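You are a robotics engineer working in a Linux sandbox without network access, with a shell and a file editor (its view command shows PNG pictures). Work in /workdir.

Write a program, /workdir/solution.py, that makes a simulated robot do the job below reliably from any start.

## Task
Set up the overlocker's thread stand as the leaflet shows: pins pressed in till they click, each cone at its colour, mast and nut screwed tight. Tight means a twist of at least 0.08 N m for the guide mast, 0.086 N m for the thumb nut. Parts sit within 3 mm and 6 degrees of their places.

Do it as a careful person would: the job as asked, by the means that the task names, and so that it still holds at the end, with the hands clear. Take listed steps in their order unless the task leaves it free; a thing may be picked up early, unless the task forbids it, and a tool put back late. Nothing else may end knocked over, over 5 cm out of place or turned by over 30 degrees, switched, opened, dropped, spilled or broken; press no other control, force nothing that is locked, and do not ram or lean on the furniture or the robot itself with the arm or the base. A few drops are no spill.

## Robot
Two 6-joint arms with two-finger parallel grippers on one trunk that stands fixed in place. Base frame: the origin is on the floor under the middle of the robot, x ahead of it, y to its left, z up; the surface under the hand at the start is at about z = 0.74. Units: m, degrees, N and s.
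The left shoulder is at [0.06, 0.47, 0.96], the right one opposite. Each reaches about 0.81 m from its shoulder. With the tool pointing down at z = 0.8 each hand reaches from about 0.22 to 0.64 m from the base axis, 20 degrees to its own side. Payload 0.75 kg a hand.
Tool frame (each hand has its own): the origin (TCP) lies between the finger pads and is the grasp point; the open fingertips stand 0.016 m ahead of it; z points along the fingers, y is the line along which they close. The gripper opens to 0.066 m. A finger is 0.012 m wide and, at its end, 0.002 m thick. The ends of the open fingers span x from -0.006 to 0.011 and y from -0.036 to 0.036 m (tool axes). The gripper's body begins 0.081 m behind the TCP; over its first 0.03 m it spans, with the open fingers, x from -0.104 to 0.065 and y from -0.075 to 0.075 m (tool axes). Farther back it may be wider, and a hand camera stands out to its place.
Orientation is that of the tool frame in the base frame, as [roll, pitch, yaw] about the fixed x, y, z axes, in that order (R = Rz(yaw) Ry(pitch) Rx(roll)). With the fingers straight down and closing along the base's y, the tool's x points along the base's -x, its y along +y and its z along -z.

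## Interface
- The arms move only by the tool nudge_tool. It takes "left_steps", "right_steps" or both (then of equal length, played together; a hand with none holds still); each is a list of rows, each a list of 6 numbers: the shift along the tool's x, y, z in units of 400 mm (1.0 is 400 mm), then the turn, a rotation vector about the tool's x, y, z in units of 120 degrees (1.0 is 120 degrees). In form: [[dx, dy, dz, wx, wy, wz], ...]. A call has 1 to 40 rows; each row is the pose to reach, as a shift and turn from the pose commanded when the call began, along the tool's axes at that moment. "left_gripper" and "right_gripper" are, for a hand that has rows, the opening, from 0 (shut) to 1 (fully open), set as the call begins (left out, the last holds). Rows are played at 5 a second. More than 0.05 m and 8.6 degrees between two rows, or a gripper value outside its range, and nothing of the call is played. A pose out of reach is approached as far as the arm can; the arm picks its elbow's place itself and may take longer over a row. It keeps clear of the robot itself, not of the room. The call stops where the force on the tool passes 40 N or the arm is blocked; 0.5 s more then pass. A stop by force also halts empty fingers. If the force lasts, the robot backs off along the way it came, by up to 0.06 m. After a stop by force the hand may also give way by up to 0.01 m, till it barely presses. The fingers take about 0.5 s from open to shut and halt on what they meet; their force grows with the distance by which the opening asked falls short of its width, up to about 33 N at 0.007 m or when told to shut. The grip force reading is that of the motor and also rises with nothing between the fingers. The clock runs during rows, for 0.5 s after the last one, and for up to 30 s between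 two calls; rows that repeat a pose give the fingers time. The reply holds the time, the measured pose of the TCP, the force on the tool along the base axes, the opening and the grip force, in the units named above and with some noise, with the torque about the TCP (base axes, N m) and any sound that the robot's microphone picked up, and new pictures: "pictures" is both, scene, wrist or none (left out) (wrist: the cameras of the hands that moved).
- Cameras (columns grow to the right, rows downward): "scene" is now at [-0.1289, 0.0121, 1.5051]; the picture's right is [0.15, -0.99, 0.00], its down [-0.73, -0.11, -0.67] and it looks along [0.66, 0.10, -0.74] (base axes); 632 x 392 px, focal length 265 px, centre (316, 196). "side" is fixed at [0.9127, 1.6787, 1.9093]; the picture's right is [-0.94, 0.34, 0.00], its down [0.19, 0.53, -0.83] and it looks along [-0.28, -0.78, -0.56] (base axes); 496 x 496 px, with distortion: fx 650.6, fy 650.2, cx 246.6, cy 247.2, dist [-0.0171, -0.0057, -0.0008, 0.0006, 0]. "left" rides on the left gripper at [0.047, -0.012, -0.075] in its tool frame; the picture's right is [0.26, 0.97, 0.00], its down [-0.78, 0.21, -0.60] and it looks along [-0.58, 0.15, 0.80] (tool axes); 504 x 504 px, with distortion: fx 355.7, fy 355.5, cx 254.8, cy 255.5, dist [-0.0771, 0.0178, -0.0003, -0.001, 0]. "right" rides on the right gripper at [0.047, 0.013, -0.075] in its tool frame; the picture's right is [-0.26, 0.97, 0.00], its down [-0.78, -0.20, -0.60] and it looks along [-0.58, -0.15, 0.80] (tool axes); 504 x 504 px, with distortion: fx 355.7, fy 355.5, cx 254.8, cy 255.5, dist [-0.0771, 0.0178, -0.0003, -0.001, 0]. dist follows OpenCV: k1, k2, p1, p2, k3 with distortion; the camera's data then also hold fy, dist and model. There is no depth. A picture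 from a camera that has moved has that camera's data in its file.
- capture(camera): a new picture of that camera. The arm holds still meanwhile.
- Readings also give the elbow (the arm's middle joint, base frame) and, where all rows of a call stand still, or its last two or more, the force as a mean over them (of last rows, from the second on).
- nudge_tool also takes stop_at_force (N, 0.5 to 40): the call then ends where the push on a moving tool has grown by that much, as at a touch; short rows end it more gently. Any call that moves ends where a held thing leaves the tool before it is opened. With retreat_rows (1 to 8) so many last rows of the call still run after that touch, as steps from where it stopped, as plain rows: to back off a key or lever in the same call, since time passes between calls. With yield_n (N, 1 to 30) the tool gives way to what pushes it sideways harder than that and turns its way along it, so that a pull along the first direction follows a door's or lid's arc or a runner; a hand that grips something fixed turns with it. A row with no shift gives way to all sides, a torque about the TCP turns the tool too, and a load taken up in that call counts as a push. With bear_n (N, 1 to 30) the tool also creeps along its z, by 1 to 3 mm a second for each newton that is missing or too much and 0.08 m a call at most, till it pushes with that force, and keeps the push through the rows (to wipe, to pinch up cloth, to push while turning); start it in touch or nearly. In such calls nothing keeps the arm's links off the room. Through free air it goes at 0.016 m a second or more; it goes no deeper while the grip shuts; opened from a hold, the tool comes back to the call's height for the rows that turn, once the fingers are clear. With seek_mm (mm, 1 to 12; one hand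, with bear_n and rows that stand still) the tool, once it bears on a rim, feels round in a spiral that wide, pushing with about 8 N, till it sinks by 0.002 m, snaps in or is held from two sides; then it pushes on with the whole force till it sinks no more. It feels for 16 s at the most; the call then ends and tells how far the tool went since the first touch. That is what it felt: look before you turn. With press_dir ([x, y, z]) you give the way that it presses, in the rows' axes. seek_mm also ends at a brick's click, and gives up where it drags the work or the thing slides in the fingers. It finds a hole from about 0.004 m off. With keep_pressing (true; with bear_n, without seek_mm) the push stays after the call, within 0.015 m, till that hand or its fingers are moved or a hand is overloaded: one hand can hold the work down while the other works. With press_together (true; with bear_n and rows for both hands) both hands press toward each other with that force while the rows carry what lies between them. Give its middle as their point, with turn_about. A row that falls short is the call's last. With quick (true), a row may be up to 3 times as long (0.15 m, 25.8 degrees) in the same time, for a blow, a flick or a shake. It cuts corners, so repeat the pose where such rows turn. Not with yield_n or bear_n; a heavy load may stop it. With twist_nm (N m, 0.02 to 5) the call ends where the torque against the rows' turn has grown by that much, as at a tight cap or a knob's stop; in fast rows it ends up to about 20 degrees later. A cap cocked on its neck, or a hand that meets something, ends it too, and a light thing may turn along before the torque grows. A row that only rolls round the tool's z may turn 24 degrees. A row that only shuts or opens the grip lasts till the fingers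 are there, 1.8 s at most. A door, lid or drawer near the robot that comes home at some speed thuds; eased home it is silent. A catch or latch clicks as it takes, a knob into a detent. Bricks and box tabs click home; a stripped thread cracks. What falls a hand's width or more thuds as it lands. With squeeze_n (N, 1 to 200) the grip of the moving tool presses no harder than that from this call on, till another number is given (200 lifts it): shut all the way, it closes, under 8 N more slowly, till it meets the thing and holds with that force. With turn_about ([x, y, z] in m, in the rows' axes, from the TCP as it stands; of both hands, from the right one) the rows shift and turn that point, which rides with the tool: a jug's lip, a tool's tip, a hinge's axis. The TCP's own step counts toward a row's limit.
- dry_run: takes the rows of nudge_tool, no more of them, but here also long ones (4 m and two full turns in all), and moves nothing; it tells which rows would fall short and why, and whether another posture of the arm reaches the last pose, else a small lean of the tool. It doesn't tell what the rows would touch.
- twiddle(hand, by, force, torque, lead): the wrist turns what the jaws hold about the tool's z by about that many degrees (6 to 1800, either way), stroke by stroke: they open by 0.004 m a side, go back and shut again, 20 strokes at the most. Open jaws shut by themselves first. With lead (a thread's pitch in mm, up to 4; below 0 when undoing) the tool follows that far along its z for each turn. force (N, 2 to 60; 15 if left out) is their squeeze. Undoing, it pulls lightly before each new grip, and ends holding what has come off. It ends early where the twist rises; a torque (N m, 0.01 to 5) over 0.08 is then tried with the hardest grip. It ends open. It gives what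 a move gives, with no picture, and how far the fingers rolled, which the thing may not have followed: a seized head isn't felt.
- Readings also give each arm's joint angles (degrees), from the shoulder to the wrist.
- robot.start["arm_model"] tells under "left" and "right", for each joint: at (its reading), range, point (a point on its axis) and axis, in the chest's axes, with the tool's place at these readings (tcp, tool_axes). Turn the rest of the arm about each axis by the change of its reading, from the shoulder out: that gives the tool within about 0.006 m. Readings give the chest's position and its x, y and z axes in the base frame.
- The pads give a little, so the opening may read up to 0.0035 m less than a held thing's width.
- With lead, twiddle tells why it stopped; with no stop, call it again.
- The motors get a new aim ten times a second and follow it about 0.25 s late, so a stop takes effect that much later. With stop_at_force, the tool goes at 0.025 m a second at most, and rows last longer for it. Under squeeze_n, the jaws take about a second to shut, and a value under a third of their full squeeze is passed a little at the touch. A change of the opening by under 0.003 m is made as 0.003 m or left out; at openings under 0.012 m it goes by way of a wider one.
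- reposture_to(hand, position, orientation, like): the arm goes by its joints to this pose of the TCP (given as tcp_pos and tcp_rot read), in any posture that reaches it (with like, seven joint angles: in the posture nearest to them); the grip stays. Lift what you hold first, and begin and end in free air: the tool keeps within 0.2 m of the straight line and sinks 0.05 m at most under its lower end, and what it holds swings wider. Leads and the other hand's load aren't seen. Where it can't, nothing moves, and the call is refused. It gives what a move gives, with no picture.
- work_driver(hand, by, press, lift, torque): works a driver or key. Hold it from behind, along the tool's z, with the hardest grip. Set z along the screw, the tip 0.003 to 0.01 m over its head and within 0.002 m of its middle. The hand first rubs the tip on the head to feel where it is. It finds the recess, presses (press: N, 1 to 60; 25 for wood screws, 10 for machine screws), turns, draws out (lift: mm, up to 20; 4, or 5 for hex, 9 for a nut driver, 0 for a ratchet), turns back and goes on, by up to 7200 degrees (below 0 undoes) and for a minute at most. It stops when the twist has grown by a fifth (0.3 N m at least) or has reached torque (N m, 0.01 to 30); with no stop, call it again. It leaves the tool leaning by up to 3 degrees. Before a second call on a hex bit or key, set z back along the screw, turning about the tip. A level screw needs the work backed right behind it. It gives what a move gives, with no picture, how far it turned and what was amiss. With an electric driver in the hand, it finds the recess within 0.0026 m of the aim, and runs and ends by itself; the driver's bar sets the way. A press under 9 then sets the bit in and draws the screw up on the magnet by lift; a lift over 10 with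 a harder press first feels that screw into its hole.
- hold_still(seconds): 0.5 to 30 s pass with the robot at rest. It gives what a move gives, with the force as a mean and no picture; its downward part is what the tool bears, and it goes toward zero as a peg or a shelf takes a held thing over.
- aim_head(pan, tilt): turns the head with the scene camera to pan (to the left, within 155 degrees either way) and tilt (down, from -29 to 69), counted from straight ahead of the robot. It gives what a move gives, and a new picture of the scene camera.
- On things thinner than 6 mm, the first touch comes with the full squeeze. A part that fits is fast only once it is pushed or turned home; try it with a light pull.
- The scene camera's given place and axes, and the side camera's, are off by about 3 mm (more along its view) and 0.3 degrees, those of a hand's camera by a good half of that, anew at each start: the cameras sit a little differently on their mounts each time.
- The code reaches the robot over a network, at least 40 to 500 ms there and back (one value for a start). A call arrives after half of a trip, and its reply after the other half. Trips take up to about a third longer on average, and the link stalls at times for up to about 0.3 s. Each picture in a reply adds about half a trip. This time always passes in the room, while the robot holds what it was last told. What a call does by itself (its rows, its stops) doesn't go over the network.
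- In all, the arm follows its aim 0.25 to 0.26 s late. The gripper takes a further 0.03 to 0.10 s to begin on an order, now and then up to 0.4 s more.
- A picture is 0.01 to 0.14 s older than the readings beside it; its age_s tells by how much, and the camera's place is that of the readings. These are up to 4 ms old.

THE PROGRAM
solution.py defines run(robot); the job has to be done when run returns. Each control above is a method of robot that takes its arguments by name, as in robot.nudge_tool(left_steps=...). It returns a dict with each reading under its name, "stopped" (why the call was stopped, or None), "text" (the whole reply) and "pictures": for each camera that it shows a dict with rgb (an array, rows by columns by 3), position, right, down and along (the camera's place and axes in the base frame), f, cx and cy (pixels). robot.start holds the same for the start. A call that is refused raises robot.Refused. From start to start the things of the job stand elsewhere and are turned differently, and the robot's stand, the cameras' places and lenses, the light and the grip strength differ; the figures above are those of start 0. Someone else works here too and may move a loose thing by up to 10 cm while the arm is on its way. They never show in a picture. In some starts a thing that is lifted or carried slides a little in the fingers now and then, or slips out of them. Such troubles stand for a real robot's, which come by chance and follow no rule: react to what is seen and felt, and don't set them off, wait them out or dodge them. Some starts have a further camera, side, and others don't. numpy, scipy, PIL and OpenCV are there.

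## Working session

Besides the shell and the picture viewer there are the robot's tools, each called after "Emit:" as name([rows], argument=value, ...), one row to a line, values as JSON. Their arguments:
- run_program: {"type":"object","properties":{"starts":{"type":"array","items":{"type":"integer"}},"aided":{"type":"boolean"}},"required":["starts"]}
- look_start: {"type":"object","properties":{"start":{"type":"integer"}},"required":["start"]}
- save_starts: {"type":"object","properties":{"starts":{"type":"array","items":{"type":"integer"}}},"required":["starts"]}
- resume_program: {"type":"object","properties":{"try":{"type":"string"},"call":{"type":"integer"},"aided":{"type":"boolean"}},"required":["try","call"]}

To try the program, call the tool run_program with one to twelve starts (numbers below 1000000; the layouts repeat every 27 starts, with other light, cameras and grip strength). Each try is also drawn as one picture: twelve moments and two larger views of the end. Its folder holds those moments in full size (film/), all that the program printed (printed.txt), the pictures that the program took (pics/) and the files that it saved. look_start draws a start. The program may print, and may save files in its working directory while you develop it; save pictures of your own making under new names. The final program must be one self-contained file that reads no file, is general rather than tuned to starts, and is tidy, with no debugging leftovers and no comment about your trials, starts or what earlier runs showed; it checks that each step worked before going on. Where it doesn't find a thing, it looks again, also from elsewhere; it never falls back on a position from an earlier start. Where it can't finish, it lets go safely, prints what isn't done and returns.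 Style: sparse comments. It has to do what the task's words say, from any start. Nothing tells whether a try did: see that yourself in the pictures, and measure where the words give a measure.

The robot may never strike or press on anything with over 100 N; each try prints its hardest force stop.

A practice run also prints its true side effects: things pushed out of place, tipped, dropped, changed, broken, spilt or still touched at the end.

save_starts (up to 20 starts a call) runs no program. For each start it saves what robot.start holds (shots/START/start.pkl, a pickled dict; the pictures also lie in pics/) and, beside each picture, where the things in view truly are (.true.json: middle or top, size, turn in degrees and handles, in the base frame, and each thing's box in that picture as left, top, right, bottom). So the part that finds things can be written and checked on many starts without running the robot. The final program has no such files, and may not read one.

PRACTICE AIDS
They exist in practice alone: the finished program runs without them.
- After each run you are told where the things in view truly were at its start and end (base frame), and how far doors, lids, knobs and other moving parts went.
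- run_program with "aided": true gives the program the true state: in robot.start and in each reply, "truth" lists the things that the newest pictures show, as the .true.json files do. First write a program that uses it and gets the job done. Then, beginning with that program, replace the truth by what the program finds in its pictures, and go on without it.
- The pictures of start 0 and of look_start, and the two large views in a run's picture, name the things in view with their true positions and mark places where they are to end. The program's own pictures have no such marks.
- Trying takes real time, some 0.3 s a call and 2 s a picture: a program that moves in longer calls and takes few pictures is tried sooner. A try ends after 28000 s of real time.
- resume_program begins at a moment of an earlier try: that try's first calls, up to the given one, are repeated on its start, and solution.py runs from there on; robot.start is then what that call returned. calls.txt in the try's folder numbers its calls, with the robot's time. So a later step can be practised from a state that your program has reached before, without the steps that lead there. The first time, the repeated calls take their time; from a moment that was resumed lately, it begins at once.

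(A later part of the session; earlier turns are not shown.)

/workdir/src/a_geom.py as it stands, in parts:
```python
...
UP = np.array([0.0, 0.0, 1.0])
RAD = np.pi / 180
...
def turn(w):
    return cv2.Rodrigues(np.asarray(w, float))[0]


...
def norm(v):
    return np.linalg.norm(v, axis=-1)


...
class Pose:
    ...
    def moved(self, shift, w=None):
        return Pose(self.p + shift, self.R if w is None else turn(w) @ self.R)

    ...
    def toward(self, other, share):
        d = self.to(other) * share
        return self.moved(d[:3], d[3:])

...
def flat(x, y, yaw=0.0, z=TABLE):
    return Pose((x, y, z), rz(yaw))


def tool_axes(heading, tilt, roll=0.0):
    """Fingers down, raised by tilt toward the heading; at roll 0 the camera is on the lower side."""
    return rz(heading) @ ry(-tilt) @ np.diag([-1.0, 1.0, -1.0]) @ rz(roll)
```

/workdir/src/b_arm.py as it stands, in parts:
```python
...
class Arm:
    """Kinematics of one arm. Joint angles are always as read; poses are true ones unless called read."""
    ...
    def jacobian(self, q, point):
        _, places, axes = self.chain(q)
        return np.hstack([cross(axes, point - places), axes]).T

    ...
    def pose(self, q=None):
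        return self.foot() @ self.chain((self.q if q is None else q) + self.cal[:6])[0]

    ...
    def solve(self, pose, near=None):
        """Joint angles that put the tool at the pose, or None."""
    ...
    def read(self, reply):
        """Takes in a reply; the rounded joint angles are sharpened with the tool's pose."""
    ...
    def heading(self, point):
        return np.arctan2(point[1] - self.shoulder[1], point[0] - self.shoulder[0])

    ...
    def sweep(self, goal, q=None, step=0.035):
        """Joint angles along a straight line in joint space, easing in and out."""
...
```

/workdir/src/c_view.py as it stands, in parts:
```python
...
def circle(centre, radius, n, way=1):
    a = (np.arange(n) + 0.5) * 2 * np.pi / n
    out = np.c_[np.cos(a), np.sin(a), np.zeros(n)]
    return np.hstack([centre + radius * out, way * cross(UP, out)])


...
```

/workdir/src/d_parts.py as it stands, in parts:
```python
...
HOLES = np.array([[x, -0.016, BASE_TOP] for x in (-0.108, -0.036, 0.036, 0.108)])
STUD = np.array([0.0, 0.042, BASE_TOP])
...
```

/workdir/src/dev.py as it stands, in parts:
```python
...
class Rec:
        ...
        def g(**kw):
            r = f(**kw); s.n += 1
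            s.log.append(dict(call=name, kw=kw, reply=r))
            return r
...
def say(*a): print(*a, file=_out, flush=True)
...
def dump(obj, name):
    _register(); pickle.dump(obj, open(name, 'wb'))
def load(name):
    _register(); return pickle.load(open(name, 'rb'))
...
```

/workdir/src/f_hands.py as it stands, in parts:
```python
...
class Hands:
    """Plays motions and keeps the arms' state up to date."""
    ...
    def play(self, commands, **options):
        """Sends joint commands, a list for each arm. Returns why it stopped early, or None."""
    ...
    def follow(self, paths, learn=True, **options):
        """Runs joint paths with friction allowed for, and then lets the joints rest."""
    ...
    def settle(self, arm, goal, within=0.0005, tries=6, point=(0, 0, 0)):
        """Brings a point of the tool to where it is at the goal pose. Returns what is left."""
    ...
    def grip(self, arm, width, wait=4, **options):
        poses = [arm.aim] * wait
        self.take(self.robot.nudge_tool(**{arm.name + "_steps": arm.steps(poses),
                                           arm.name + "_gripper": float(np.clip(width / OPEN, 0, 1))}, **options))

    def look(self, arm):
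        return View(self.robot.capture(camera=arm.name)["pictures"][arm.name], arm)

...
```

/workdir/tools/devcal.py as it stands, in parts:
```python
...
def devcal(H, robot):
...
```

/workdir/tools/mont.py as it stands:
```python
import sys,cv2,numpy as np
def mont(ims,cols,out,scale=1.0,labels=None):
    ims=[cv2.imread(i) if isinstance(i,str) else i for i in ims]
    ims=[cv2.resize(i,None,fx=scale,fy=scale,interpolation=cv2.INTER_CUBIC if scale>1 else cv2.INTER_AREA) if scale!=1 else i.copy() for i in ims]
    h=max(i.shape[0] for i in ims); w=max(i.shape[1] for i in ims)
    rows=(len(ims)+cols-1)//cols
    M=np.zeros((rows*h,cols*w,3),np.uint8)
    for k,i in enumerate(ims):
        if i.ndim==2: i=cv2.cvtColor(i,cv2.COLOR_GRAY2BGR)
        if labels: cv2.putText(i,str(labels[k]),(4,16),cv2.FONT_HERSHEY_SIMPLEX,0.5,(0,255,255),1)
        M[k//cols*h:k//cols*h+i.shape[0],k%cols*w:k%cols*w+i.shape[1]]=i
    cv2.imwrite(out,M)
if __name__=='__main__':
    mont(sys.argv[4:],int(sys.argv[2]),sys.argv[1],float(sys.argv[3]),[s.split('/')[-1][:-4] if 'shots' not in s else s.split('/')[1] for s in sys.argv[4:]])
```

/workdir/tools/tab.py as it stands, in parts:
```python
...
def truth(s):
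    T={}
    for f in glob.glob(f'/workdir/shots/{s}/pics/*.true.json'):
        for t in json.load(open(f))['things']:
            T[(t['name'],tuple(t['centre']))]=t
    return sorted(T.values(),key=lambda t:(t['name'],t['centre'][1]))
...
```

```bash
cd /workdir; cat src/dev.py tools/devcal.py tools/off.py build.sh; cat tools/e6.py
```

```text
import pickle, os, time, traceback
np.set_printoptions(suppress=True, linewidth=200, precision=2)
class Rec:
    def __init__(s, robot):
        s._r = robot; s.start = robot.start; s.Refused = robot.Refused; s.log = []; s.n = 0
        s.log.append(dict(call='start', kw={}, reply=robot.start))
    def __getattr__(s, name):
        f = getattr(s._r, name)
        def g(**kw):
            r = f(**kw); s.n += 1
            s.log.append(dict(call=name, kw=kw, reply=r))
            return r
        return g
    def save(s):
        pickle.dump(s.log, open('log.pkl', 'wb'))
_out = open('out.txt', 'w')
def say(*a): print(*a, file=_out, flush=True)
def truth_of(reply, name): return [t for t in reply['truth'] if t['name'] == name]
import sys, types
def _register():
    m = sys.modules.get('sol') or types.ModuleType('sol'); sys.modules['sol'] = m
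    for k, v in list(globals().items()):
        if isinstance(v, (type, types.FunctionType)) and v.__module__ in (__name__, 'sol'):
            v.__module__ = 'sol'; setattr(m, k, v)
def dump(obj, name):
    _register(); pickle.dump(obj, open(name, 'wb'))
def load(name):
    _register(); return pickle.load(open(name, 'rb'))
View.__getstate__ = lambda s: dict(s.__dict__, maps={})
def run(robot):
    robot = Rec(robot)
    try: main(robot)
    except Exception: say(traceback.format_exc()); print('EXC')
    robot.save()
def cal_views(arm, base, n, rng):
    C = []
    while len(C) < 150:
        c = base.p + np.r_[rng.uniform(-.03, .03, 2), .02]
        g = arm.aimed(c, arm.heading(c) + rng.uniform(-.7, .7), rng.uniform(-10, 55) * RAD, rng.uniform(.3, .5), rng.uniform(-1.6, 1.6))
        q = arm.solve(g)
        if q is None or g.p[2] < 1.01 or g.p[2] > 1.15 or q[4] < .3 or abs(q[3]) > 1.5 or g.p[1] * arm.side < 0.1: continue
        C.append((q, arm.camera_jacobian(q) * np.r_[[1 / .0005] * 3, [1 / .0015] * 3][:, None]))
    P = np.diag(CAL_SPREAD ** 2); out = []
    for k in range(n):
        q, J = max(C, key=lambda c: np.linalg.slogdet(np.eye(6) + c[1] @ P @ c[1].T)[1])
        P = np.linalg.inv(np.linalg.inv(P) + J.T @ J); out.append(q)
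    return sorted(out, key=lambda q: q[5])
def devcal(H, robot):
    B = truth_of(robot.start, 'stand base')[0]
    base = flat(*B['centre'][:2], B['yaw'] * RAD)
    rng = np.random.default_rng(0)
    for a in H.arms:
        H.regain_aim(a, a.solve(Pose([0.3, 0.35 * a.side, 1.08], tool_axes(0, 0))))
    Q = {a: cal_views(a, base, 5, rng) for a in H.arms}
    S = []
    for k in range(5):
        H.follow({a: a.sweep(Q[a][k]) for a in H.arms})
        for a in H.arms:
            v = H.look(a); f = fit_base_freely(v, base)
            if f.count > 100: S.append((v, 0, v.pose.inv() @ f.pose, f.info))
            say(a.name, f.count, round(f.share, 2), round(f.rms, 2), a.q / RAD)
        if S: (base,), m = calibrate(H.arms, S, [base])
    say(m, base.p * 1e3, base.yaw / RAD)
    for a in H.arms: say(a.cal[:6] / RAD, a.cal[6:9] * 1e3, a.cal[9:12] / RAD, a.cal[12:15] * 1e3, a.cal[15:] / RAD)
    return base, S
"""offline: from off import * gives the program's names"""
import glob,os,sys,pickle
sys.path.insert(0,'/workdir/tools')
os.makedirs('/tmp/off',exist_ok=True); _c=os.getcwd(); os.chdir('/tmp/off')
for _f in sorted(glob.glob('/workdir/src/[a-z]_*.py'))+['/workdir/src/dev.py']:
    exec(compile(open(_f).read(),_f,'exec'))
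os.chdir(_c); _out=sys.stdout
from mont import mont
from tab import truth
def use(*fs):
    for f in fs: exec(compile(open(f).read(),f,'exec'),globals())
    return globals()
class Replay:
    class Refused(Exception): pass
    def __init__(s,run): s.L=pickle.load(open(f'/workdir/runs/{run}/log.pkl','rb')); s.start=s.L[0]['reply']; s.n=0
    def __getattr__(s,name):
        def g(**kw):
            s.n+=1; assert s.L[s.n]['call']==name,(s.n,name,s.L[s.n]['call']); return s.L[s.n]['reply']
        return g
def grid(v,o,ex,ey,nx,ny,res,major=0.01):
    """rectified view on a plane with a grid; centre at o"""
    gx,gy=np.meshgrid(np.arange(-nx,nx)*res,-np.arange(-ny,ny)*res)
    u=v.project(np.array(o)+gx[...,None]*ex+gy[...,None]*ey).astype(np.float32)
    im=cv2.remap(v.rgb[:,:,::-1],u[...,0],u[...,1],cv2.INTER_CUBIC)
    m=int(round(major/res))
    im[ny%m::m,::4]=(255,160,0); im[::4,nx%m::m]=(255,160,0); im[ny,::2]=(0,255,0); im[::2,nx]=(0,255,0)
    return im
def overlay(v,model,pose,scale=2,im=None,col=(255,0,255)):
    if im is None: im=cv2.resize(v.rgb[:,:,::-1],None,fx=scale,fy=scale,interpolation=cv2.INTER_CUBIC)
    for kind,e in model(pose.inv()(v.pose.p)):
        for u in v.project(pose(e[:,:3])): cv2.circle(im,tuple(np.round((u+.5)*scale-.5).astype(int).tolist()),1,col,-1)
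    return im
def gam(im,g=.55): return (255*(im/255.)**g).astype(np.uint8)
#!/bin/bash
cd /workdir
if [ -z "$1" ]; then cat src/[a-z]_*.py > solution.py; else cat src/[a-z]_*.py src/dev.py "$@" > solution.py; fi
python3 -m py_compile solution.py && rm -rf __pycache__
def main(robot):
    H = Hands(robot); L, R = H.arms
    base, S = devcal(H, robot)
    V = {}
    def go(a, g):
        q = a.solve(g)
        if q is None: say('unreach', g.p); return False
        H.follow({a: a.sweep(q)}); return True
    def shot(a, name, c, head, tilt, d, roll=0, above=0):
        if go(a, a.aimed(np.array(c), head * RAD, tilt * RAD, d, roll * RAD, above)):
            V.setdefault(name, []).append(H.look(a)); say(name, a.pose().p)
    go(L, Pose([0.25, 0.4, 1.08], tool_axes(0, 0)))
    go(R, Pose([0.30, -0.05, 1.0], tool_axes(0, 0)))
    shot(L, 'grip', [0.3, -0.05, 1.09], -60, 65, 0.33, 0, -0.02); V['gripT'] = [(R.pose(), R.q, R.opening)]
    for yaw in (30, 75, 120, 165):
        go(R, Pose([0.30, -0.05, 1.0], tool_axes(yaw * RAD, 0)))
        V['grip'].append(H.look(L)); V['gripT'].append((R.pose(), R.q, R.opening))
    go(R, Pose([0.30, -0.05, 0.95], tool_axes(40 * RAD, 0)))
    go(L, Pose([0.25, 0.4, 1.05], tool_axes(0, 0)))
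    for w in (0.066, 0.045, 0.03, 0.015, 0.005, 0.066):
        H.grip(R, w); H.grip(L, w); V.setdefault('fingR', []).append(H.look(R)); V.setdefault('fingL', []).append(H.look(L))
    shot(R, 'holder', [0.264, -0.054, 0.757], 63, 35, 0.15)
    shot(R, 'holder', [0.264, -0.054, 0.757], 63, 0, 0.15)
    go(R, Pose([0.25, -0.2, 0.9], tool_axes(1, 0)))
    shot(R, 'nut', [0.274, -0.198, 0.75], 70, 0, 0.14)
    shot(R, 'nut', [0.274, -0.198, 0.75], 60, 30, 0.14)
    go(R, Pose([0.25, -0.25, 0.92], tool_axes(1, 0.3)))
    shot(R, 'cone', [0.37, -0.193, 0.81], 50, 40, 0.2)
    shot(R, 'cone', [0.37, -0.193, 0.81], 50, 0, 0.2)
    go(R, Pose([0.25, -0.3, 1.0], tool_axes(1, 0)))
    shot(L, 'guide', [0.368, 0.443, 0.76], 0, 0, 0.27)
    shot(L, 'guide', [0.40, 0.443, 0.76], 0, 0, 0.15)
    shot(L, 'guide', [0.39, 0.443, 0.76], -20, 25, 0.17)
    shot(L, 'rack', [0.557, 0.399, 0.80], 10, 40, 0.2)
    shot(L, 'rack', [0.58, 0.35, 0.79], -10, 40, 0.17)
    shot(L, 'rack', [0.598, 0.322, 0.86], -10, 50, 0.27, 0, -0.02)
    shot(L, 'rack', [0.598, 0.322, 0.95], -15, 50, 0.15)
    go(L, Pose([0.4, 0.25, 0.95], tool_axes(0, 0)))
    shot(L, 'stud', base(STUD), -45, 35, 0.15)
    go(L, Pose([0.35, 0.25, 0.95], tool_axes(0, 0)))
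    dump((V, base, H.arms, S), 'views.pkl')
```

View /workdir/start0/pics/000_scene.png

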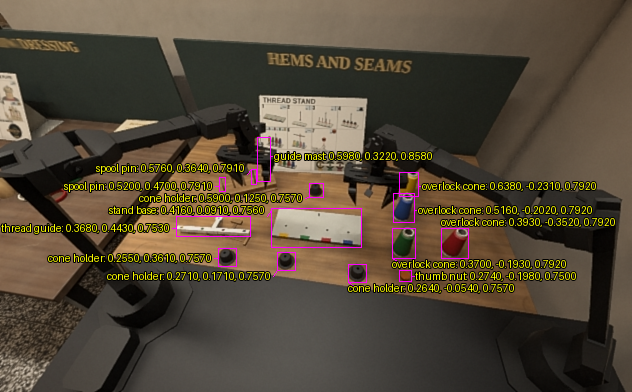

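View /workdir/start0/pics/000_side.png

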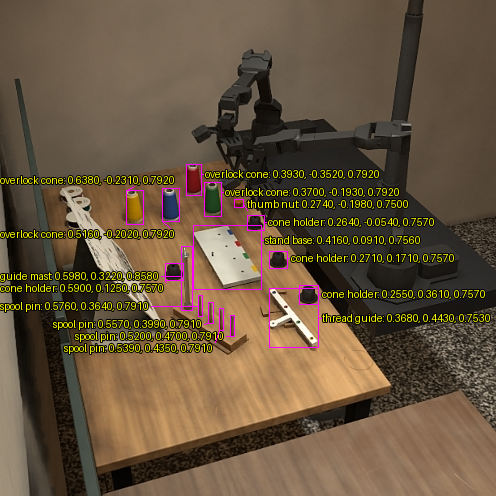

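```bash
cd /workdir; cat tools/tab.py tools/mont.py; ls runs/009_start0 runs/009_start0/film; cat runs/009_start0/printed.txt | head -60; python3 -c "
import json
for t in json.load(open('shots/0/pics/000_scene.true.json')) if False else []: print(t)
"; ls shots/0 shots/0/pics
```

```text
import json,glob,pickle,numpy as np
def truth(s):
    T={}
    for f in glob.glob(f'/workdir/shots/{s}/pics/*.true.json'):
        for t in json.load(open(f))['things']:
            T[(t['name'],tuple(t['centre']))]=t
    return sorted(T.values(),key=lambda t:(t['name'],t['centre'][1]))
if __name__=='__main__':
  for s in range(40):
    d=pickle.load(open(f'shots/{s}/start.pkl','rb'))
    T=truth(s)
    print('==',s,list(d['pictures']),'scene',d['pictures']['scene']['position'],d['pictures']['scene']['f'],d['pictures']['scene']['rgb'].shape,d.get('head pan, tilt'),'L',d['left_tcp_pos'],'R',d['right_tcp_pos'],'sh',d['arm_model']['left']['point'][1],d['chest position'])
    for n in ['stand base','guide mast','thread guide','thumb nut']:
        print('  ',n,[(t['centre'],t['yaw'],t['tilt']) for t in T if t['name']==n],end='')
    print()
    for n in ['spool pin','cone holder','overlock cone']:
        print('  ',n,[t['centre'][:2] for t in T if t['name']==n])
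import sys,cv2,numpy as np
def mont(ims,cols,out,scale=1.0,labels=None):
    ims=[cv2.imread(i) if isinstance(i,str) else i for i in ims]
    ims=[cv2.resize(i,None,fx=scale,fy=scale,interpolation=cv2.INTER_CUBIC if scale>1 else cv2.INTER_AREA) if scale!=1 else i.copy() for i in ims]
    h=max(i.shape[0] for i in ims); w=max(i.shape[1] for i in ims)
    rows=(len(ims)+cols-1)//cols
    M=np.zeros((rows*h,cols*w,3),np.uint8)
    for k,i in enumerate(ims):
        if i.ndim==2: i=cv2.cvtColor(i,cv2.COLOR_GRAY2BGR)
        if labels: cv2.putText(i,str(labels[k]),(4,16),cv2.FONT_HERSHEY_SIMPLEX,0.5,(0,255,255),1)
        M[k//cols*h:k//cols*h+i.shape[0],k%cols*w:k%cols*w+i.shape[1]]=i
    cv2.imwrite(out,M)
if __name__=='__main__':
    mont(sys.argv[4:],int(sys.argv[2]),sys.argv[1],float(sys.argv[3]),[s.split('/')[-1][:-4] if 'shots' not in s else s.split('/')[1] for s in sys.argv[4:]])
runs/009_start0:
calls.txt
film
film.png
log.pkl
out.txt
pics
printed.txt
solution.py
views.pkl

runs/009_start0/film:
00_0s.png
01_19s.png
02_34s.png
03_52s.png
04_68s.png
05_80s.png
06_97s.png
07_111s.png
08_126s.png
09_144s.png
10_170s.png
11_181s.png
EXC
shots/0:
pics
start.pkl

shots/0/pics:
000_left.json
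000_left.png
000_left.true.json
000_right.json
000_right.png
000_right.true.json
000_scene.json
000_scene.png
000_scene.true.json
000_side.json
000_side.png
000_side.true.json
```

```bash
cd /workdir; cat > tools/lay.py <<'E'
import sys; sys.path.insert(0,'tools')
from off import *
ims=[]
for s in range(27):
    T=truth(s); d=pickle.load(open(f'shots/{s}/start.pkl','rb'))
    im=np.full((260,420,3),255,np.uint8)
    f=lambda p:(int(210-p[1]*300),int(255-p[0]*300))
    for side,n in((1,'left'),(-1,'right')):
        sh=np.array(d['arm_model'][n]['point'][1])+d['chest position']
        cv2.circle(im,f(sh),int(.565*300),(200,200,200),1); cv2.circle(im,f(sh),int(.72*300),(230,230,230),1); cv2.circle(im,f(sh),5,(0,0,0),-1)
    for t in T:
        c=t['centre']; n=t['name']
        if n=='stand base':
            P=flat(c[0],c[1],t['yaw']*RAD)
            cv2.polylines(im,[np.array([f(P([a,b,0])) for a,b in((.15,.06),(-.15,.06),(-.15,-.06),(.15,-.06))])],True,(0,0,0))
            cv2.circle(im,f(P(STUD)),3,(0,0,255),-1)
            for h in HOLES: cv2.circle(im,f(P(h)),2,(0,0,0),1)
        elif n=='thread guide':
            P=flat(c[0],c[1],t['yaw']*RAD)
            cv2.polylines(im,[np.array([f(P([a,b,0])) for a,b in((.125,.039),(-.125,.039),(-.125,-.039),(.125,-.039))])],True,(200,0,200))
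        else:
            r,col={'spool pin':(.004,(0,0,0)),'guide mast':(.011,(0,0,255)),'cone holder':(.028,(60,60,60)),'overlock cone':(.029,(0,160,0)),'thumb nut':(.015,(0,128,255))}.get(n,(.01,(255,0,0)))
            cv2.circle(im,f(c),int(r*300+.5),col,-1)
    cv2.putText(im,str(s),(4,16),0,.6,(0,0,0),2); cv2.rectangle(im,(0,0),(419,259),(128,128,128))
    ims.append(im)
mont(ims,4,'v/lay.png')
E
python3 tools/lay.py; python3 - <<'E'
import json
d=json.load(open('/workdir/shots/0/pics/000_side.true.json'))
for t in d['things']: print(t)
print([k for k in d])
E
```

```text
{'name': 'stand base', 'centre': [0.416, 0.091, 0.756], 'size': [0.3, 0.12, 0.032], 'yaw': -89.0, 'tilt': 0, 'foot_top_z': [0.74, 0.772], 'box': [193, 225, 261, 289]}
{'name': 'cone holder', 'centre': [0.255, 0.361, 0.757], 'size': [0.056, 0.056, 0.034], 'yaw': 75.0, 'tilt': 0, 'foot_top_z': [0.74, 0.774], 'box': [299, 285, 318, 304]}
{'name': 'overlock cone', 'centre': [0.638, -0.231, 0.792], 'size': [0.058, 0.058, 0.105], 'yaw': 67.0, 'tilt': 0, 'foot_top_z': [0.74, 0.845], 'box': [126, 190, 143, 224]}
{'name': 'cone holder', 'centre': [0.59, 0.125, 0.757], 'size': [0.056, 0.056, 0.034], 'yaw': -62.0, 'tilt': 0, 'foot_top_z': [0.74, 0.774], 'box': [165, 263, 183, 280]}
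{'name': 'overlock cone', 'centre': [0.37, -0.193, 0.792], 'size': [0.058, 0.058, 0.105], 'yaw': -140.0, 'tilt': 0, 'foot_top_z': [0.74, 0.845], 'box': [204, 182, 221, 216]}
{'name': 'cone holder', 'centre': [0.271, 0.171, 0.757], 'size': [0.056, 0.056, 0.034], 'yaw': -123.0, 'tilt': 0, 'foot_top_z': [0.74, 0.774], 'box': [269, 251, 287, 268]}
{'name': 'overlock cone', 'centre': [0.393, -0.352, 0.792], 'size': [0.058, 0.058, 0.105], 'yaw': 162.0, 'tilt': 0, 'foot_top_z': [0.74, 0.845], 'box': [186, 164, 201, 195]}
{'name': 'cone holder', 'centre': [0.264, -0.054, 0.757], 'size': [0.056, 0.056, 0.034], 'yaw': 76.0, 'tilt': 0, 'foot_top_z': [0.74, 0.774], 'box': [247, 215, 264, 230]}
{'name': 'overlock cone', 'centre': [0.516, -0.202, 0.792], 'size': [0.058, 0.058, 0.105], 'yaw': 60.0, 'tilt': 0, 'foot_top_z': [0.74, 0.845], 'box': [162, 188, 179, 221]}
{'name': 'thread guide', 'centre': [0.368, 0.443, 0.753], 'size': [0.25, 0.078, 0.012], 'yaw': -85.0, 'tilt': 11, 'foot_top_z': [0.738, 0.768], 'box': [269, 288, 318, 347]}
{'name': 'spool pin', 'centre': [0.52, 0.47, 0.791], 'size': [0.008, 0.008, 0.09], 'yaw': -62.0, 'tilt': 0, 'foot_top_z': [0.746, 0.836], 'box': [230, 315, 234, 336]}
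{'name': 'spool pin', 'centre': [0.539, 0.435, 0.791], 'size': [0.008, 0.008, 0.09], 'yaw': -62.0, 'tilt': 0, 'foot_top_z': [0.746, 0.836], 'box': [219, 308, 223, 330]}
{'name': 'spool pin', 'centre': [0.557, 0.399, 0.791], 'size': [0.008, 0.008, 0.09], 'yaw': -62.0, 'tilt': 0, 'foot_top_z': [0.746, 0.836], 'box': [208, 302, 213, 323]}
{'name': 'spool pin', 'centre': [0.576, 0.364, 0.791], 'size': [0.008, 0.008, 0.09], 'yaw': -62.0, 'tilt': 0, 'foot_top_z': [0.746, 0.836], 'box': [198, 295, 202, 316]}
{'name': 'guide mast', 'centre': [0.598, 0.322, 0.858], 'size': [0.022, 0.022, 0.224], 'yaw': -62.0, 'tilt': 0, 'foot_top_z': [0.746, 0.97], 'box': [181, 246, 192, 310]}
{'name': 'thumb nut', 'centre': [0.274, -0.198, 0.75], 'size': [0.03, 0.03, 0.02], 'yaw': 167.0, 'tilt': 0, 'foot_top_z': [0.74, 0.76], 'box': [234, 199, 243, 207]}
['time_s', 'things']
```

View /workdir/v/lay.png

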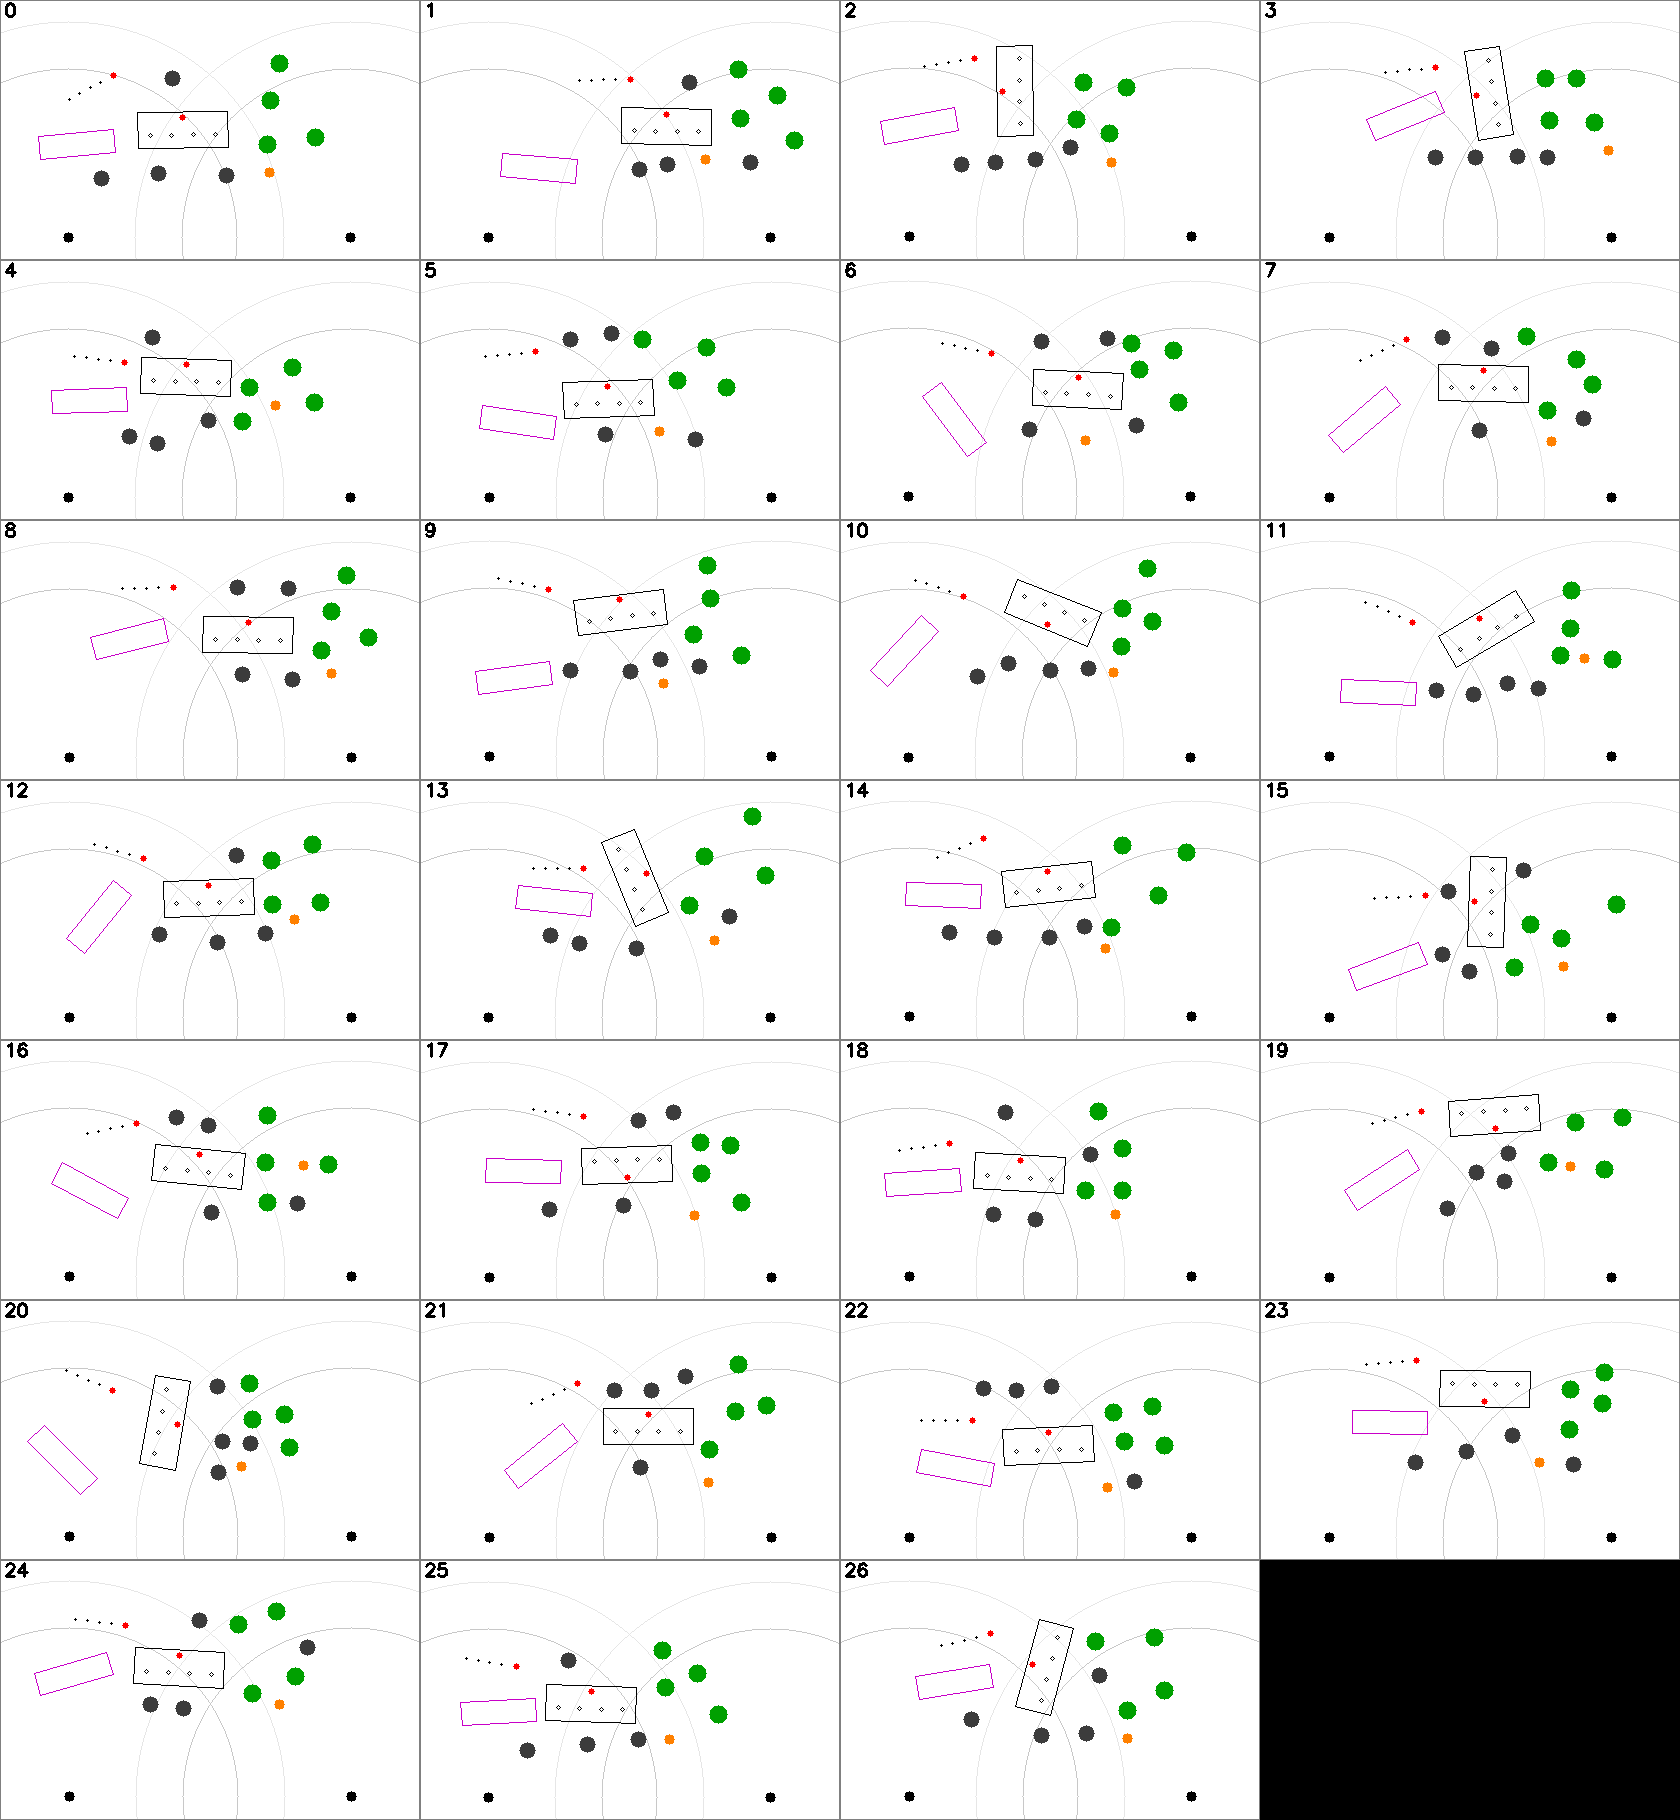

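```bash
cd /workdir; cat >> src/dev.py <<'E'
Hands.__getstate__ = lambda s: dict(s.__dict__, robot=None)
def tr(robot, *names):
    out = {}
    for cam in ('scene', 'side'):
        try: r = robot.capture(camera=cam)
        except Exception: continue
        for t in r['truth']:
            if not names or t['name'] in names: out[(t['name'], tuple(t['centre']))] = (t['name'], t['centre'], t['yaw'], t['tilt'])
        if len(names) == 1 and out: break
    return list(out.values())
def brief(r, n):
    return f"t={r['clock']} F={r[n+'_contact_force']} M={r[n+'_moment']} op={r[n+'_opening']} gf={r[n+'_grasp_force']} stop={r['stopped']} " + ' | '.join(l for l in r['text'].split('\n') if not l.startswith(('left_', 'right_', 'clock', 'chest', 'head')))
E
cat > tools/e7.py <<'E'
def main(robot):
    H = Hands(robot); L, R = H.arms
    base, S = devcal(H, robot)
    def go(a, g):
        q = a.solve(g)
        if q is None: say('unreach', g.p); return False
        H.follow({a: a.sweep(q)}); return True
    def line(a, g, step=0.01, **o):
        p = a.line(g, step)
        if p is None: say('noline', g.p); return
        return H.follow({a: p}, **o)
    def st(tag, a=L): say(tag, a.pose().p * 1e3, brief(H.reply, a.name), tr(robot, 'stand base'))
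    go(R, Pose([0.25, -0.3, 1.0], tool_axes(1, 0)))
    go(L, Pose([0.3, 0.25, 1.0], tool_axes(-.7, 0)))
    dump((H, base), 'ck.pkl'); say('checkpoint', robot.n)
    say(H.reply['text'])
    s = base(STUD); h = L.heading(s)
    G = Pose(s + UP * 0.019, tool_axes(h, 0))
    go(L, G.moved(UP * 0.05)); H.grip(L, 0.025); line(L, G); H.settle(L, G); st('at stud')
    H.grip(L, 0, 6); st('gripped'); H.look(L)
    line(L, G.moved(0, UP * 30 * RAD), learn=False); st('twist +30')
    line(L, G, learn=False); st('twist 0')
    line(L, G.moved([-0.03, 0, 0]), learn=False); st('drag -x')
    line(L, G.moved([-0.03, 0.03, 0]), learn=False); st('drag +y')
    line(L, G.moved([-0.03, 0.03, 0.02]), learn=False); st('lift'); H.look(L)
    line(L, G.moved([-0.03, 0.03, 0.0]), learn=False); st('down')
    line(L, G.moved([-0.06, 0.0, 0.0], UP * 45 * RAD), learn=False); st('far')
    H.grip(L, 0.025); line(L, L.pose().moved(UP * 0.06)); st('up')
E
./build.sh tools/devcal.py tools/e7.py
```

```text
(no output)
```

Emit:
run_program(starts=[0], aided=true)

```text
start 0: the program ran to its end; ended at 104 s after 51 calls; force stops 0; side effects: none; picture: runs/010_start0/film.png
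truly, at the start (base frame, m): stand base middle [0.416, 0.091, 0.756], turned -89.0 degrees; cone holder middle [0.255, 0.361, 0.757], turned 75.0 degrees; overlock cone middle [0.638, -0.231, 0.792], turned 67.0 degrees; cone holder middle [0.59, 0.125, 0.757], turned -62.0 degrees; overlock cone middle [0.37, -0.193, 0.792], turned -140.0 degrees; cone holder middle [0.271, 0.171, 0.757], turned -123.0 degrees; overlock cone middle [0.393, -0.352, 0.792], turned 162.0 degrees; cone holder middle [0.264, -0.054, 0.757], turned 76.0 degrees; overlock cone middle [0.516, -0.202, 0.792], turned 60.0 degrees; thread guide middle [0.368, 0.443, 0.753], turned -85.0 degrees; spool pin middle [0.52, 0.47, 0.791], turned -62.0 degrees; spool pin middle [0.539, 0.435, 0.791], turned -62.0 degrees; spool pin middle [0.557, 0.399, 0.791], turned -62.0 degrees; spool pin middle [0.576, 0.364, 0.791], turned -62.0 degrees; guide mast middle [0.598, 0.322, 0.858], turned -62.0 degrees; thumb nut middle [0.274, -0.198, 0.75], turned 167.0 degrees
truly, at the end (base frame, m): stand base middle [0.398, 0.1, 0.756], turned -86.0 degrees; cone holder middle [0.255, 0.361, 0.757], turned 75.0 degrees; overlock cone middle [0.638, -0.231, 0.792], turned 67.0 degrees; cone holder middle [0.59, 0.125, 0.757], turned -62.0 degrees; overlock cone middle [0.37, -0.193, 0.792], turned -140.0 degrees; cone holder middle [0.271, 0.171, 0.757], turned -123.0 degrees; overlock cone middle [0.393, -0.352, 0.792], turned 162.0 degrees; cone holder middle [0.264, -0.054, 0.757], turned 76.0 degrees; overlock cone middle [0.516, -0.202, 0.792], turned 60.0 degrees; thread guide middle [0.368, 0.443, 0.753], turned -85.0 degrees; spool pin middle [0.52, 0.47, 0.791], turned -62.0 degrees; spool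 pin middle [0.539, 0.435, 0.791], turned -62.0 degrees; spool pin middle [0.557, 0.399, 0.791], turned -62.0 degrees; spool pin middle [0.576, 0.364, 0.791], turned -62.0 degrees; guide mast middle [0.598, 0.322, 0.858], turned -62.0 degrees; thumb nut middle [0.274, -0.198, 0.75], turned 167.0 degrees
```

```bash
cd /workdir; tail -n +14 runs/010_start0/out.txt | cut -c1-420
```

```text
checkpoint 20
clock: 61.4
left_tcp_pos: [0.3023, 0.2511, 0.9947]
left_tcp_rot: [177.8, -0.5, 140.4]
left_contact_force: [3.6, -2.9, -1.6]
left_moment: [-0.06, -0.15, 0.01]
left_opening: 0.066
left_grasp_force: 0.0
left_joint angles: [43.5, -4.3, 0.0, 107.7, -2.3, 77.4, 4.3]
left_elbow: [0.087, 0.445, 1.2639]
right_tcp_pos: [0.2507, -0.3012, 1.0011]
right_tcp_rot: [-179.3, -0.4, -122.1]
right_contact_force: [0.7, 0.0, -0.2]
right_moment: [-0.07, 0.05, 0.0]
right_opening: 0.066
right_grasp_force: 0.0
right_joint angles: [42.1, -18.4, 0.0, 120.5, -0.8, 78.2, -15.7]
right_elbow: [0.0321, -0.4948, 1.263]
left joints allow a turn about the tool's z of: [180.0, -170.0]
chest position: [0.0, 0.0001, 0.96]
chest axes: [[1.0, 0.0, 0.0], [0.0, 1.0, 0.0], [0.0, 0.0, 1.0]]
head pan, tilt: [8.8, 47.8]
at stud [457.95  92.87 776.76] t=78.7 F=[-9.9, 9.8, -0.2] M=[-0.22, -0.2, -0.03] op=0.0252 gf=0.0 stop=None left joints allow a turn about the tool's z of: [170.0, -170.0] [('stand base', [0.416, 0.091, 0.756], -89.0, 0)]
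gripped [457.91  92.73 776.85] t=80.9 F=[-2.6, 3.0, -0.2] M=[-0.05, -0.12, -0.01] op=0.0051 gf=32.7 stop=None left joints allow a turn about the tool's z of: [170.0, -170.0] [('stand base', [0.416, 0.091, 0.756], -89.0, 0)]
twist +30 [458.82  91.84 777.1 ] t=84.2 F=[2.2, -1.1, 0.3] M=[0.14, 0.12, -0.08] op=0.0054 gf=32.8 stop=None left joints allow a turn about the tool's z of: [200.0, -140.0] [('stand base', [0.416, 0.091, 0.756], -89.0, 0)]
twist 0 [458.59  92.   777.09] t=87.0 F=[4.6, -4.0, 0.6] M=[0.25, 0.29, 0.06] op=0.0051 gf=33.0 stop=None left joints allow a turn about the tool's z of: [170.0, -170.0] [('stand base', [0.416, 0.091, 0.756], -89.0, 0)]
drag -x [444.09  99.47 777.23] t=89.2 F=[17.8, -5.7, -0.6] M=[-0.18, -0.06, 0.04] op=0.0054 gf=32.9 stop=None left joints allow a turn about the tool's z of: [180.0, -170.0] [('stand base', [0.403, 0.096, 0.756], -87.0, 0)]
drag +y [428.59 121.34 774.52] t=91.2 F=[-1.3, 1.6, -0.2] M=[-0.14, -0.03, 0.0] op=0.0 gf=23.7 stop=stopped in row 5 (left hand): the held thing left the tool; the commanded pose is now the measured one left joints allow a turn about the tool's z of: [170.0, -170.0] | stopped in row 5 (left hand): the held thing left the tool; the commanded pose is now the measured one [('stand base', [0.398, 0.1, 0.756], -86.0, 0)]
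lift [426.54 122.87 790.87] t=93.4 F=[2.2, -3.2, -2.4] M=[0.18, 0.2, 0.04] op=0.0 gf=24.1 stop=None left joints allow a turn about the tool's z of: [170.0, -170.0] [('stand base', [0.398, 0.1, 0.756], -86.0, 0)]
down [428.8  121.6  775.94] t=95.7 F=[6.7, -6.8, -0.8] M=[0.21, 0.17, 0.03] op=0.0 gf=23.5 stop=None left joints allow a turn about the tool's z of: [170.0, -170.0] [('stand base', [0.398, 0.1, 0.756], -86.0, 0)]
far [397.91  92.3  776.42] t=99.3 F=[1.8, -0.3, 0.4] M=[0.22, 0.26, 0.01] op=0.0 gf=23.8 stop=None left joints allow a turn about the tool's z of: [220.0, -120.0] [('stand base', [0.398, 0.1, 0.756], -86.0, 0)]
up [395.91  93.36 830.94] t=103.8 F=[5.5, -6.3, -0.4] M=[0.23, 0.1, 0.0] op=0.0249 gf=0.0 stop=None left joints allow a turn about the tool's z of: [220.0, -120.0] [('stand base', [0.398, 0.1, 0.756], -86.0, 0)]
```

```bash
cd /workdir; cat > tools/stiff.py <<'E'
import sys; sys.path.insert(0,'tools')
from off import *
def series(run):
    L=pickle.load(open(f'runs/{run}/log.pkl','rb')); arms=[Arm(n,L[0]['reply']) for n in('left','right')]; out=[]; known={}
    for e in L[1:]:
        r=e['reply']; kw=e['kw']
        if 'left_tcp_pos' not in r: continue
        for a in arms:
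            a.read(r)
            if e['call']=='reposture_to' and kw['hand']==a.name:
                a.aim=Pose(kw['position'],Rotation.from_euler('xyz',kw['orientation'],degrees=True).as_matrix()); known[a]=1
            elif a.name+'_steps' in kw:
                s=np.array(kw[a.name+'_steps'][-1]); a.aim=a.aim@Pose(s[:3]*.4,turn(s[3:]*120*RAD))
                if r['stopped']: known[a]=0
            else: continue
            if not known.get(a): continue
            qc=a.solve(a.aim,a.q)
            if qc is None: continue
            tau=a.jacobian(a.q,a.pose().p).T@np.r_[r[a.name+'_contact_force'],r[a.name+'_moment']]
            out.append(np.r_[a.q-qc,tau])
    return np.array(out)
if __name__=='__main__':
  for run in sys.argv[1:]:
    D=series(run); print(run,len(D))
    for j in range(6):
        A=np.c_[D[:,j],np.ones(len(D))]; k=np.linalg.lstsq(A,D[:,6+j],rcond=None)[0]
        print(j,k,'res',np.std(A@k-D[:,6+j]).round(3),'tau range',D[:,6+j].min().round(2),D[:,6+j].max().round(2),'lag range',(D[:,j].min()/RAD).round(2),(D[:,j].max()/RAD).round(2))
E
python3 tools/stiff.py 010_start0 009_start0 007_start0 008_start0
```

```text
010_start0 28
0 [142.5   -0.16] res 0.404 tau range -4.47 0.64 lag range -1.48 0.3
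1 [-0.99  0.07] res 1.071 tau range -2.89 2.38 lag range 0.31 1.85
2 [191.27  -1.61] res 1.865 tau range -5.63 4.24 lag range -0.21 0.95
3 [48.53  0.01] res 0.241 tau range -1.48 0.46 lag range -0.99 0.48
4 [132.52  -0.04] res 1.083 tau range -3.43 2.63 lag range -1.23 0.25
5 [7.46 0.  ] res 0.03 tau range -0.09 0.06 lag range -0.34 0.31
009_start0 53
0 [28.19 -0.06] res 0.324 tau range -0.95 0.76 lag range -0.21 0.3
1 [-0.11  0.15] res 0.618 tau range -1.32 1.58 lag range 0.24 1.62
2 [178.59  -0.91] res 1.388 tau range -3.55 3.66 lag range -0.22 0.67
3 [1.91 0.03] res 0.177 tau range -0.35 0.78 lag range -1.86 1.84
4 [65.42 -0.03] res 0.745 tau range -2.19 2.12 lag range -0.35 0.48
5 [1.45 0.01] res 0.039 tau range -0.09 0.08 lag range -2.18 1.93
007_start0 0Traceback (most recent call last):
  File "/workdir/tools/stiff.py", line 26, in <module>
    A=np.c_[D[:,j],np.ones(len(D))]; k=np.linalg.lstsq(A,D[:,6+j],rcond=None)[0]
            ~^^^^^
IndexError: too many indices for array: array is 1-dimensional, but 2 were indexed
```

```bash
cd /workdir; cat > tools/ecommon.py <<'E'
class X:
    def __init__(s, robot, ck):
        s.H, s.base = load('/workdir/runs/' + ck)[:2]; s.H.robot = s.robot = robot
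    def go(s, a, g):
        q = a.solve(g)
        if q is None: say('unreach', g.p); return False
        s.H.follow({a: a.sweep(q)}); return True
    def line(s, a, g, step=0.01, **o):
        p = a.line(g, step)
        if p is None: say('noline', g.p); return
        return s.H.follow({a: p}, **o)
    def st(s, tag, a, *names):
        say(tag, a.pose().p * 1e3, brief(s.H.reply, a.name).replace('joints allow a turn about the tool\'s z of', ''), tr(s.robot, *names) if names else '')
    def haul(s, a, goal, step=0.012, names=(), extra=2):
        start = a.pose(); n = int(norm(goal.p - start.p) / step) + 1; bias = -a.lag.mean(0)
        for k in list(range(1, n + 1)) + [n] * extra:
            q = a.solve(start.toward(goal, k / n), a.q)
            stop = s.H.play({a: [q + bias] * 3})
            miss = q - a.q; bias = bias + 0.8 * miss
            s.st(f'  haul miss {(start.toward(goal, k / n).p - a.pose().p) * 1e3} bias {bias / RAD}', a, *names)
            if stop: break
        s.H.play({a: [a.q - a.lag.mean(0)] * 2})
E
cat > tools/e8.py <<'E'
def main(robot):
    x = X(robot, '010_start0/ck.pkl'); H, base = x.H, x.base; L, R = H.arms
    s = base(STUD); h = L.heading(s)
    G = Pose(s + UP * 0.0185, tool_axes(h, 0)); G = Pose(G([-0.0025, 0, 0]), G.R)
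    x.go(L, G.moved(UP * 0.05)); H.grip(L, 0.025); x.line(L, G); H.settle(L, G); x.st('at stud', L)
    H.grip(L, 0, 6); H.look(L)
    x.haul(L, G.moved([-0.03, -0.03, 0]), names=['stand base']); H.look(L)
    H.grip(L, 0.025); x.line(L, L.pose().moved(UP * 0.06)); H.grip(L, 0)
    _, c, yaw, _ = tr(robot, 'stand base')[0]; base = flat(c[0], c[1], yaw * RAD)
    p = base([-0.135, -0.075, 0.021]); G = Pose(p, tool_axes(0, 0, np.pi / 2))
    x.go(L, G.moved(UP * 0.07)); x.line(L, G); H.settle(L, G); x.st('at side', L)
    x.haul(L, G.moved([0.07, 0, 0]), names=['stand base']); H.look(L)
    G = L.pose()
    x.haul(L, G.moved([0.07, -0.025, 0]), names=['stand base']); H.look(L)
    x.line(L, L.pose().moved([-0.01, 0, 0.06]))
E
./build.sh tools/ecommon.py tools/e8.py; head -24 runs/010_start0/calls.txt | cut -c1-100
```

```text
1 1.2 s reposture_to
2 3.0 s reposture_to
3 10.7 s nudge_tool
4 10.8 s capture
5 11.1 s capture
6 19.4 s nudge_tool
7 19.6 s capture
8 19.8 s capture
9 26.9 s nudge_tool
10 27.1 s capture
11 27.3 s capture
12 33.6 s nudge_tool
13 33.8 s capture
14 34.0 s capture
15 42.8 s nudge_tool
16 42.9 s capture
17 43.1 s capture
18 48.9 s nudge_tool
19 57.5 s nudge_tool
20 61.4 s nudge_tool
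21 64.8 s nudge_tool
22 66.4 s nudge_tool
23 68.9 s nudge_tool
24 70.5 s nudge_tool
```

Emit:
resume_program(try="010_start0", call=20, aided=true)

```text
start 0: the program crashed; ended at 61 s after 0 calls; force stops 0; side effects: none; picture: runs/011_start0/film.png
truly, at the start (base frame, m): stand base middle [0.416, 0.091, 0.756], turned -89.0 degrees; cone holder middle [0.255, 0.361, 0.757], turned 75.0 degrees; overlock cone middle [0.638, -0.231, 0.792], turned 67.0 degrees; cone holder middle [0.59, 0.125, 0.757], turned -62.0 degrees; overlock cone middle [0.37, -0.193, 0.792], turned -140.0 degrees; cone holder middle [0.271, 0.171, 0.757], turned -123.0 degrees; overlock cone middle [0.393, -0.352, 0.792], turned 162.0 degrees; cone holder middle [0.264, -0.054, 0.757], turned 76.0 degrees; overlock cone middle [0.516, -0.202, 0.792], turned 60.0 degrees; thread guide middle [0.368, 0.443, 0.753], turned -85.0 degrees; spool pin middle [0.52, 0.47, 0.791], turned -62.0 degrees; spool pin middle [0.539, 0.435, 0.791], turned -62.0 degrees; spool pin middle [0.557, 0.399, 0.791], turned -62.0 degrees; spool pin middle [0.576, 0.364, 0.791], turned -62.0 degrees; guide mast middle [0.598, 0.322, 0.858], turned -62.0 degrees; thumb nut middle [0.274, -0.198, 0.75], turned 167.0 degrees
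truly, at the end (base frame, m): stand base middle [0.416, 0.091, 0.756], turned -89.0 degrees; cone holder middle [0.255, 0.361, 0.757], turned 75.0 degrees; overlock cone middle [0.638, -0.231, 0.792], turned 67.0 degrees; cone holder middle [0.59, 0.125, 0.757], turned -62.0 degrees; overlock cone middle [0.37, -0.193, 0.792], turned -140.0 degrees; cone holder middle [0.271, 0.171, 0.757], turned -123.0 degrees; overlock cone middle [0.393, -0.352, 0.792], turned 162.0 degrees; cone holder middle [0.264, -0.054, 0.757], turned 76.0 degrees; overlock cone middle [0.516, -0.202, 0.792], turned 60.0 degrees; thread guide middle [0.368, 0.443, 0.753], turned -85.0 degrees; spool pin middle [0.52, 0.47, 0.791], turned -62.0 degrees; spool pin middle [0.539, 0.435, 0.791], turned -62.0 degrees; spool pin middle [0.557, 0.399, 0.791], turned -62.0 degrees; spool pin middle [0.576, 0.364, 0.791], turned -62.0 degrees; guide mast middle [0.598, 0.322, 0.858], turned -62.0 degrees; thumb nut middle [0.274, -0.198, 0.75], turned 167.0 degrees
Traceback (most recent call last):
KeyError: 'run'
```

```bash
cd /workdir; head -5 tools/devcal.py >> src/dev.py; sed -i 1,5d tools/devcal.py; cat tools/devcal.py >> tools/ecommon.py; rm tools/devcal.py; ./build.sh tools/ecommon.py tools/e8.py
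```

```text
(no output)
```

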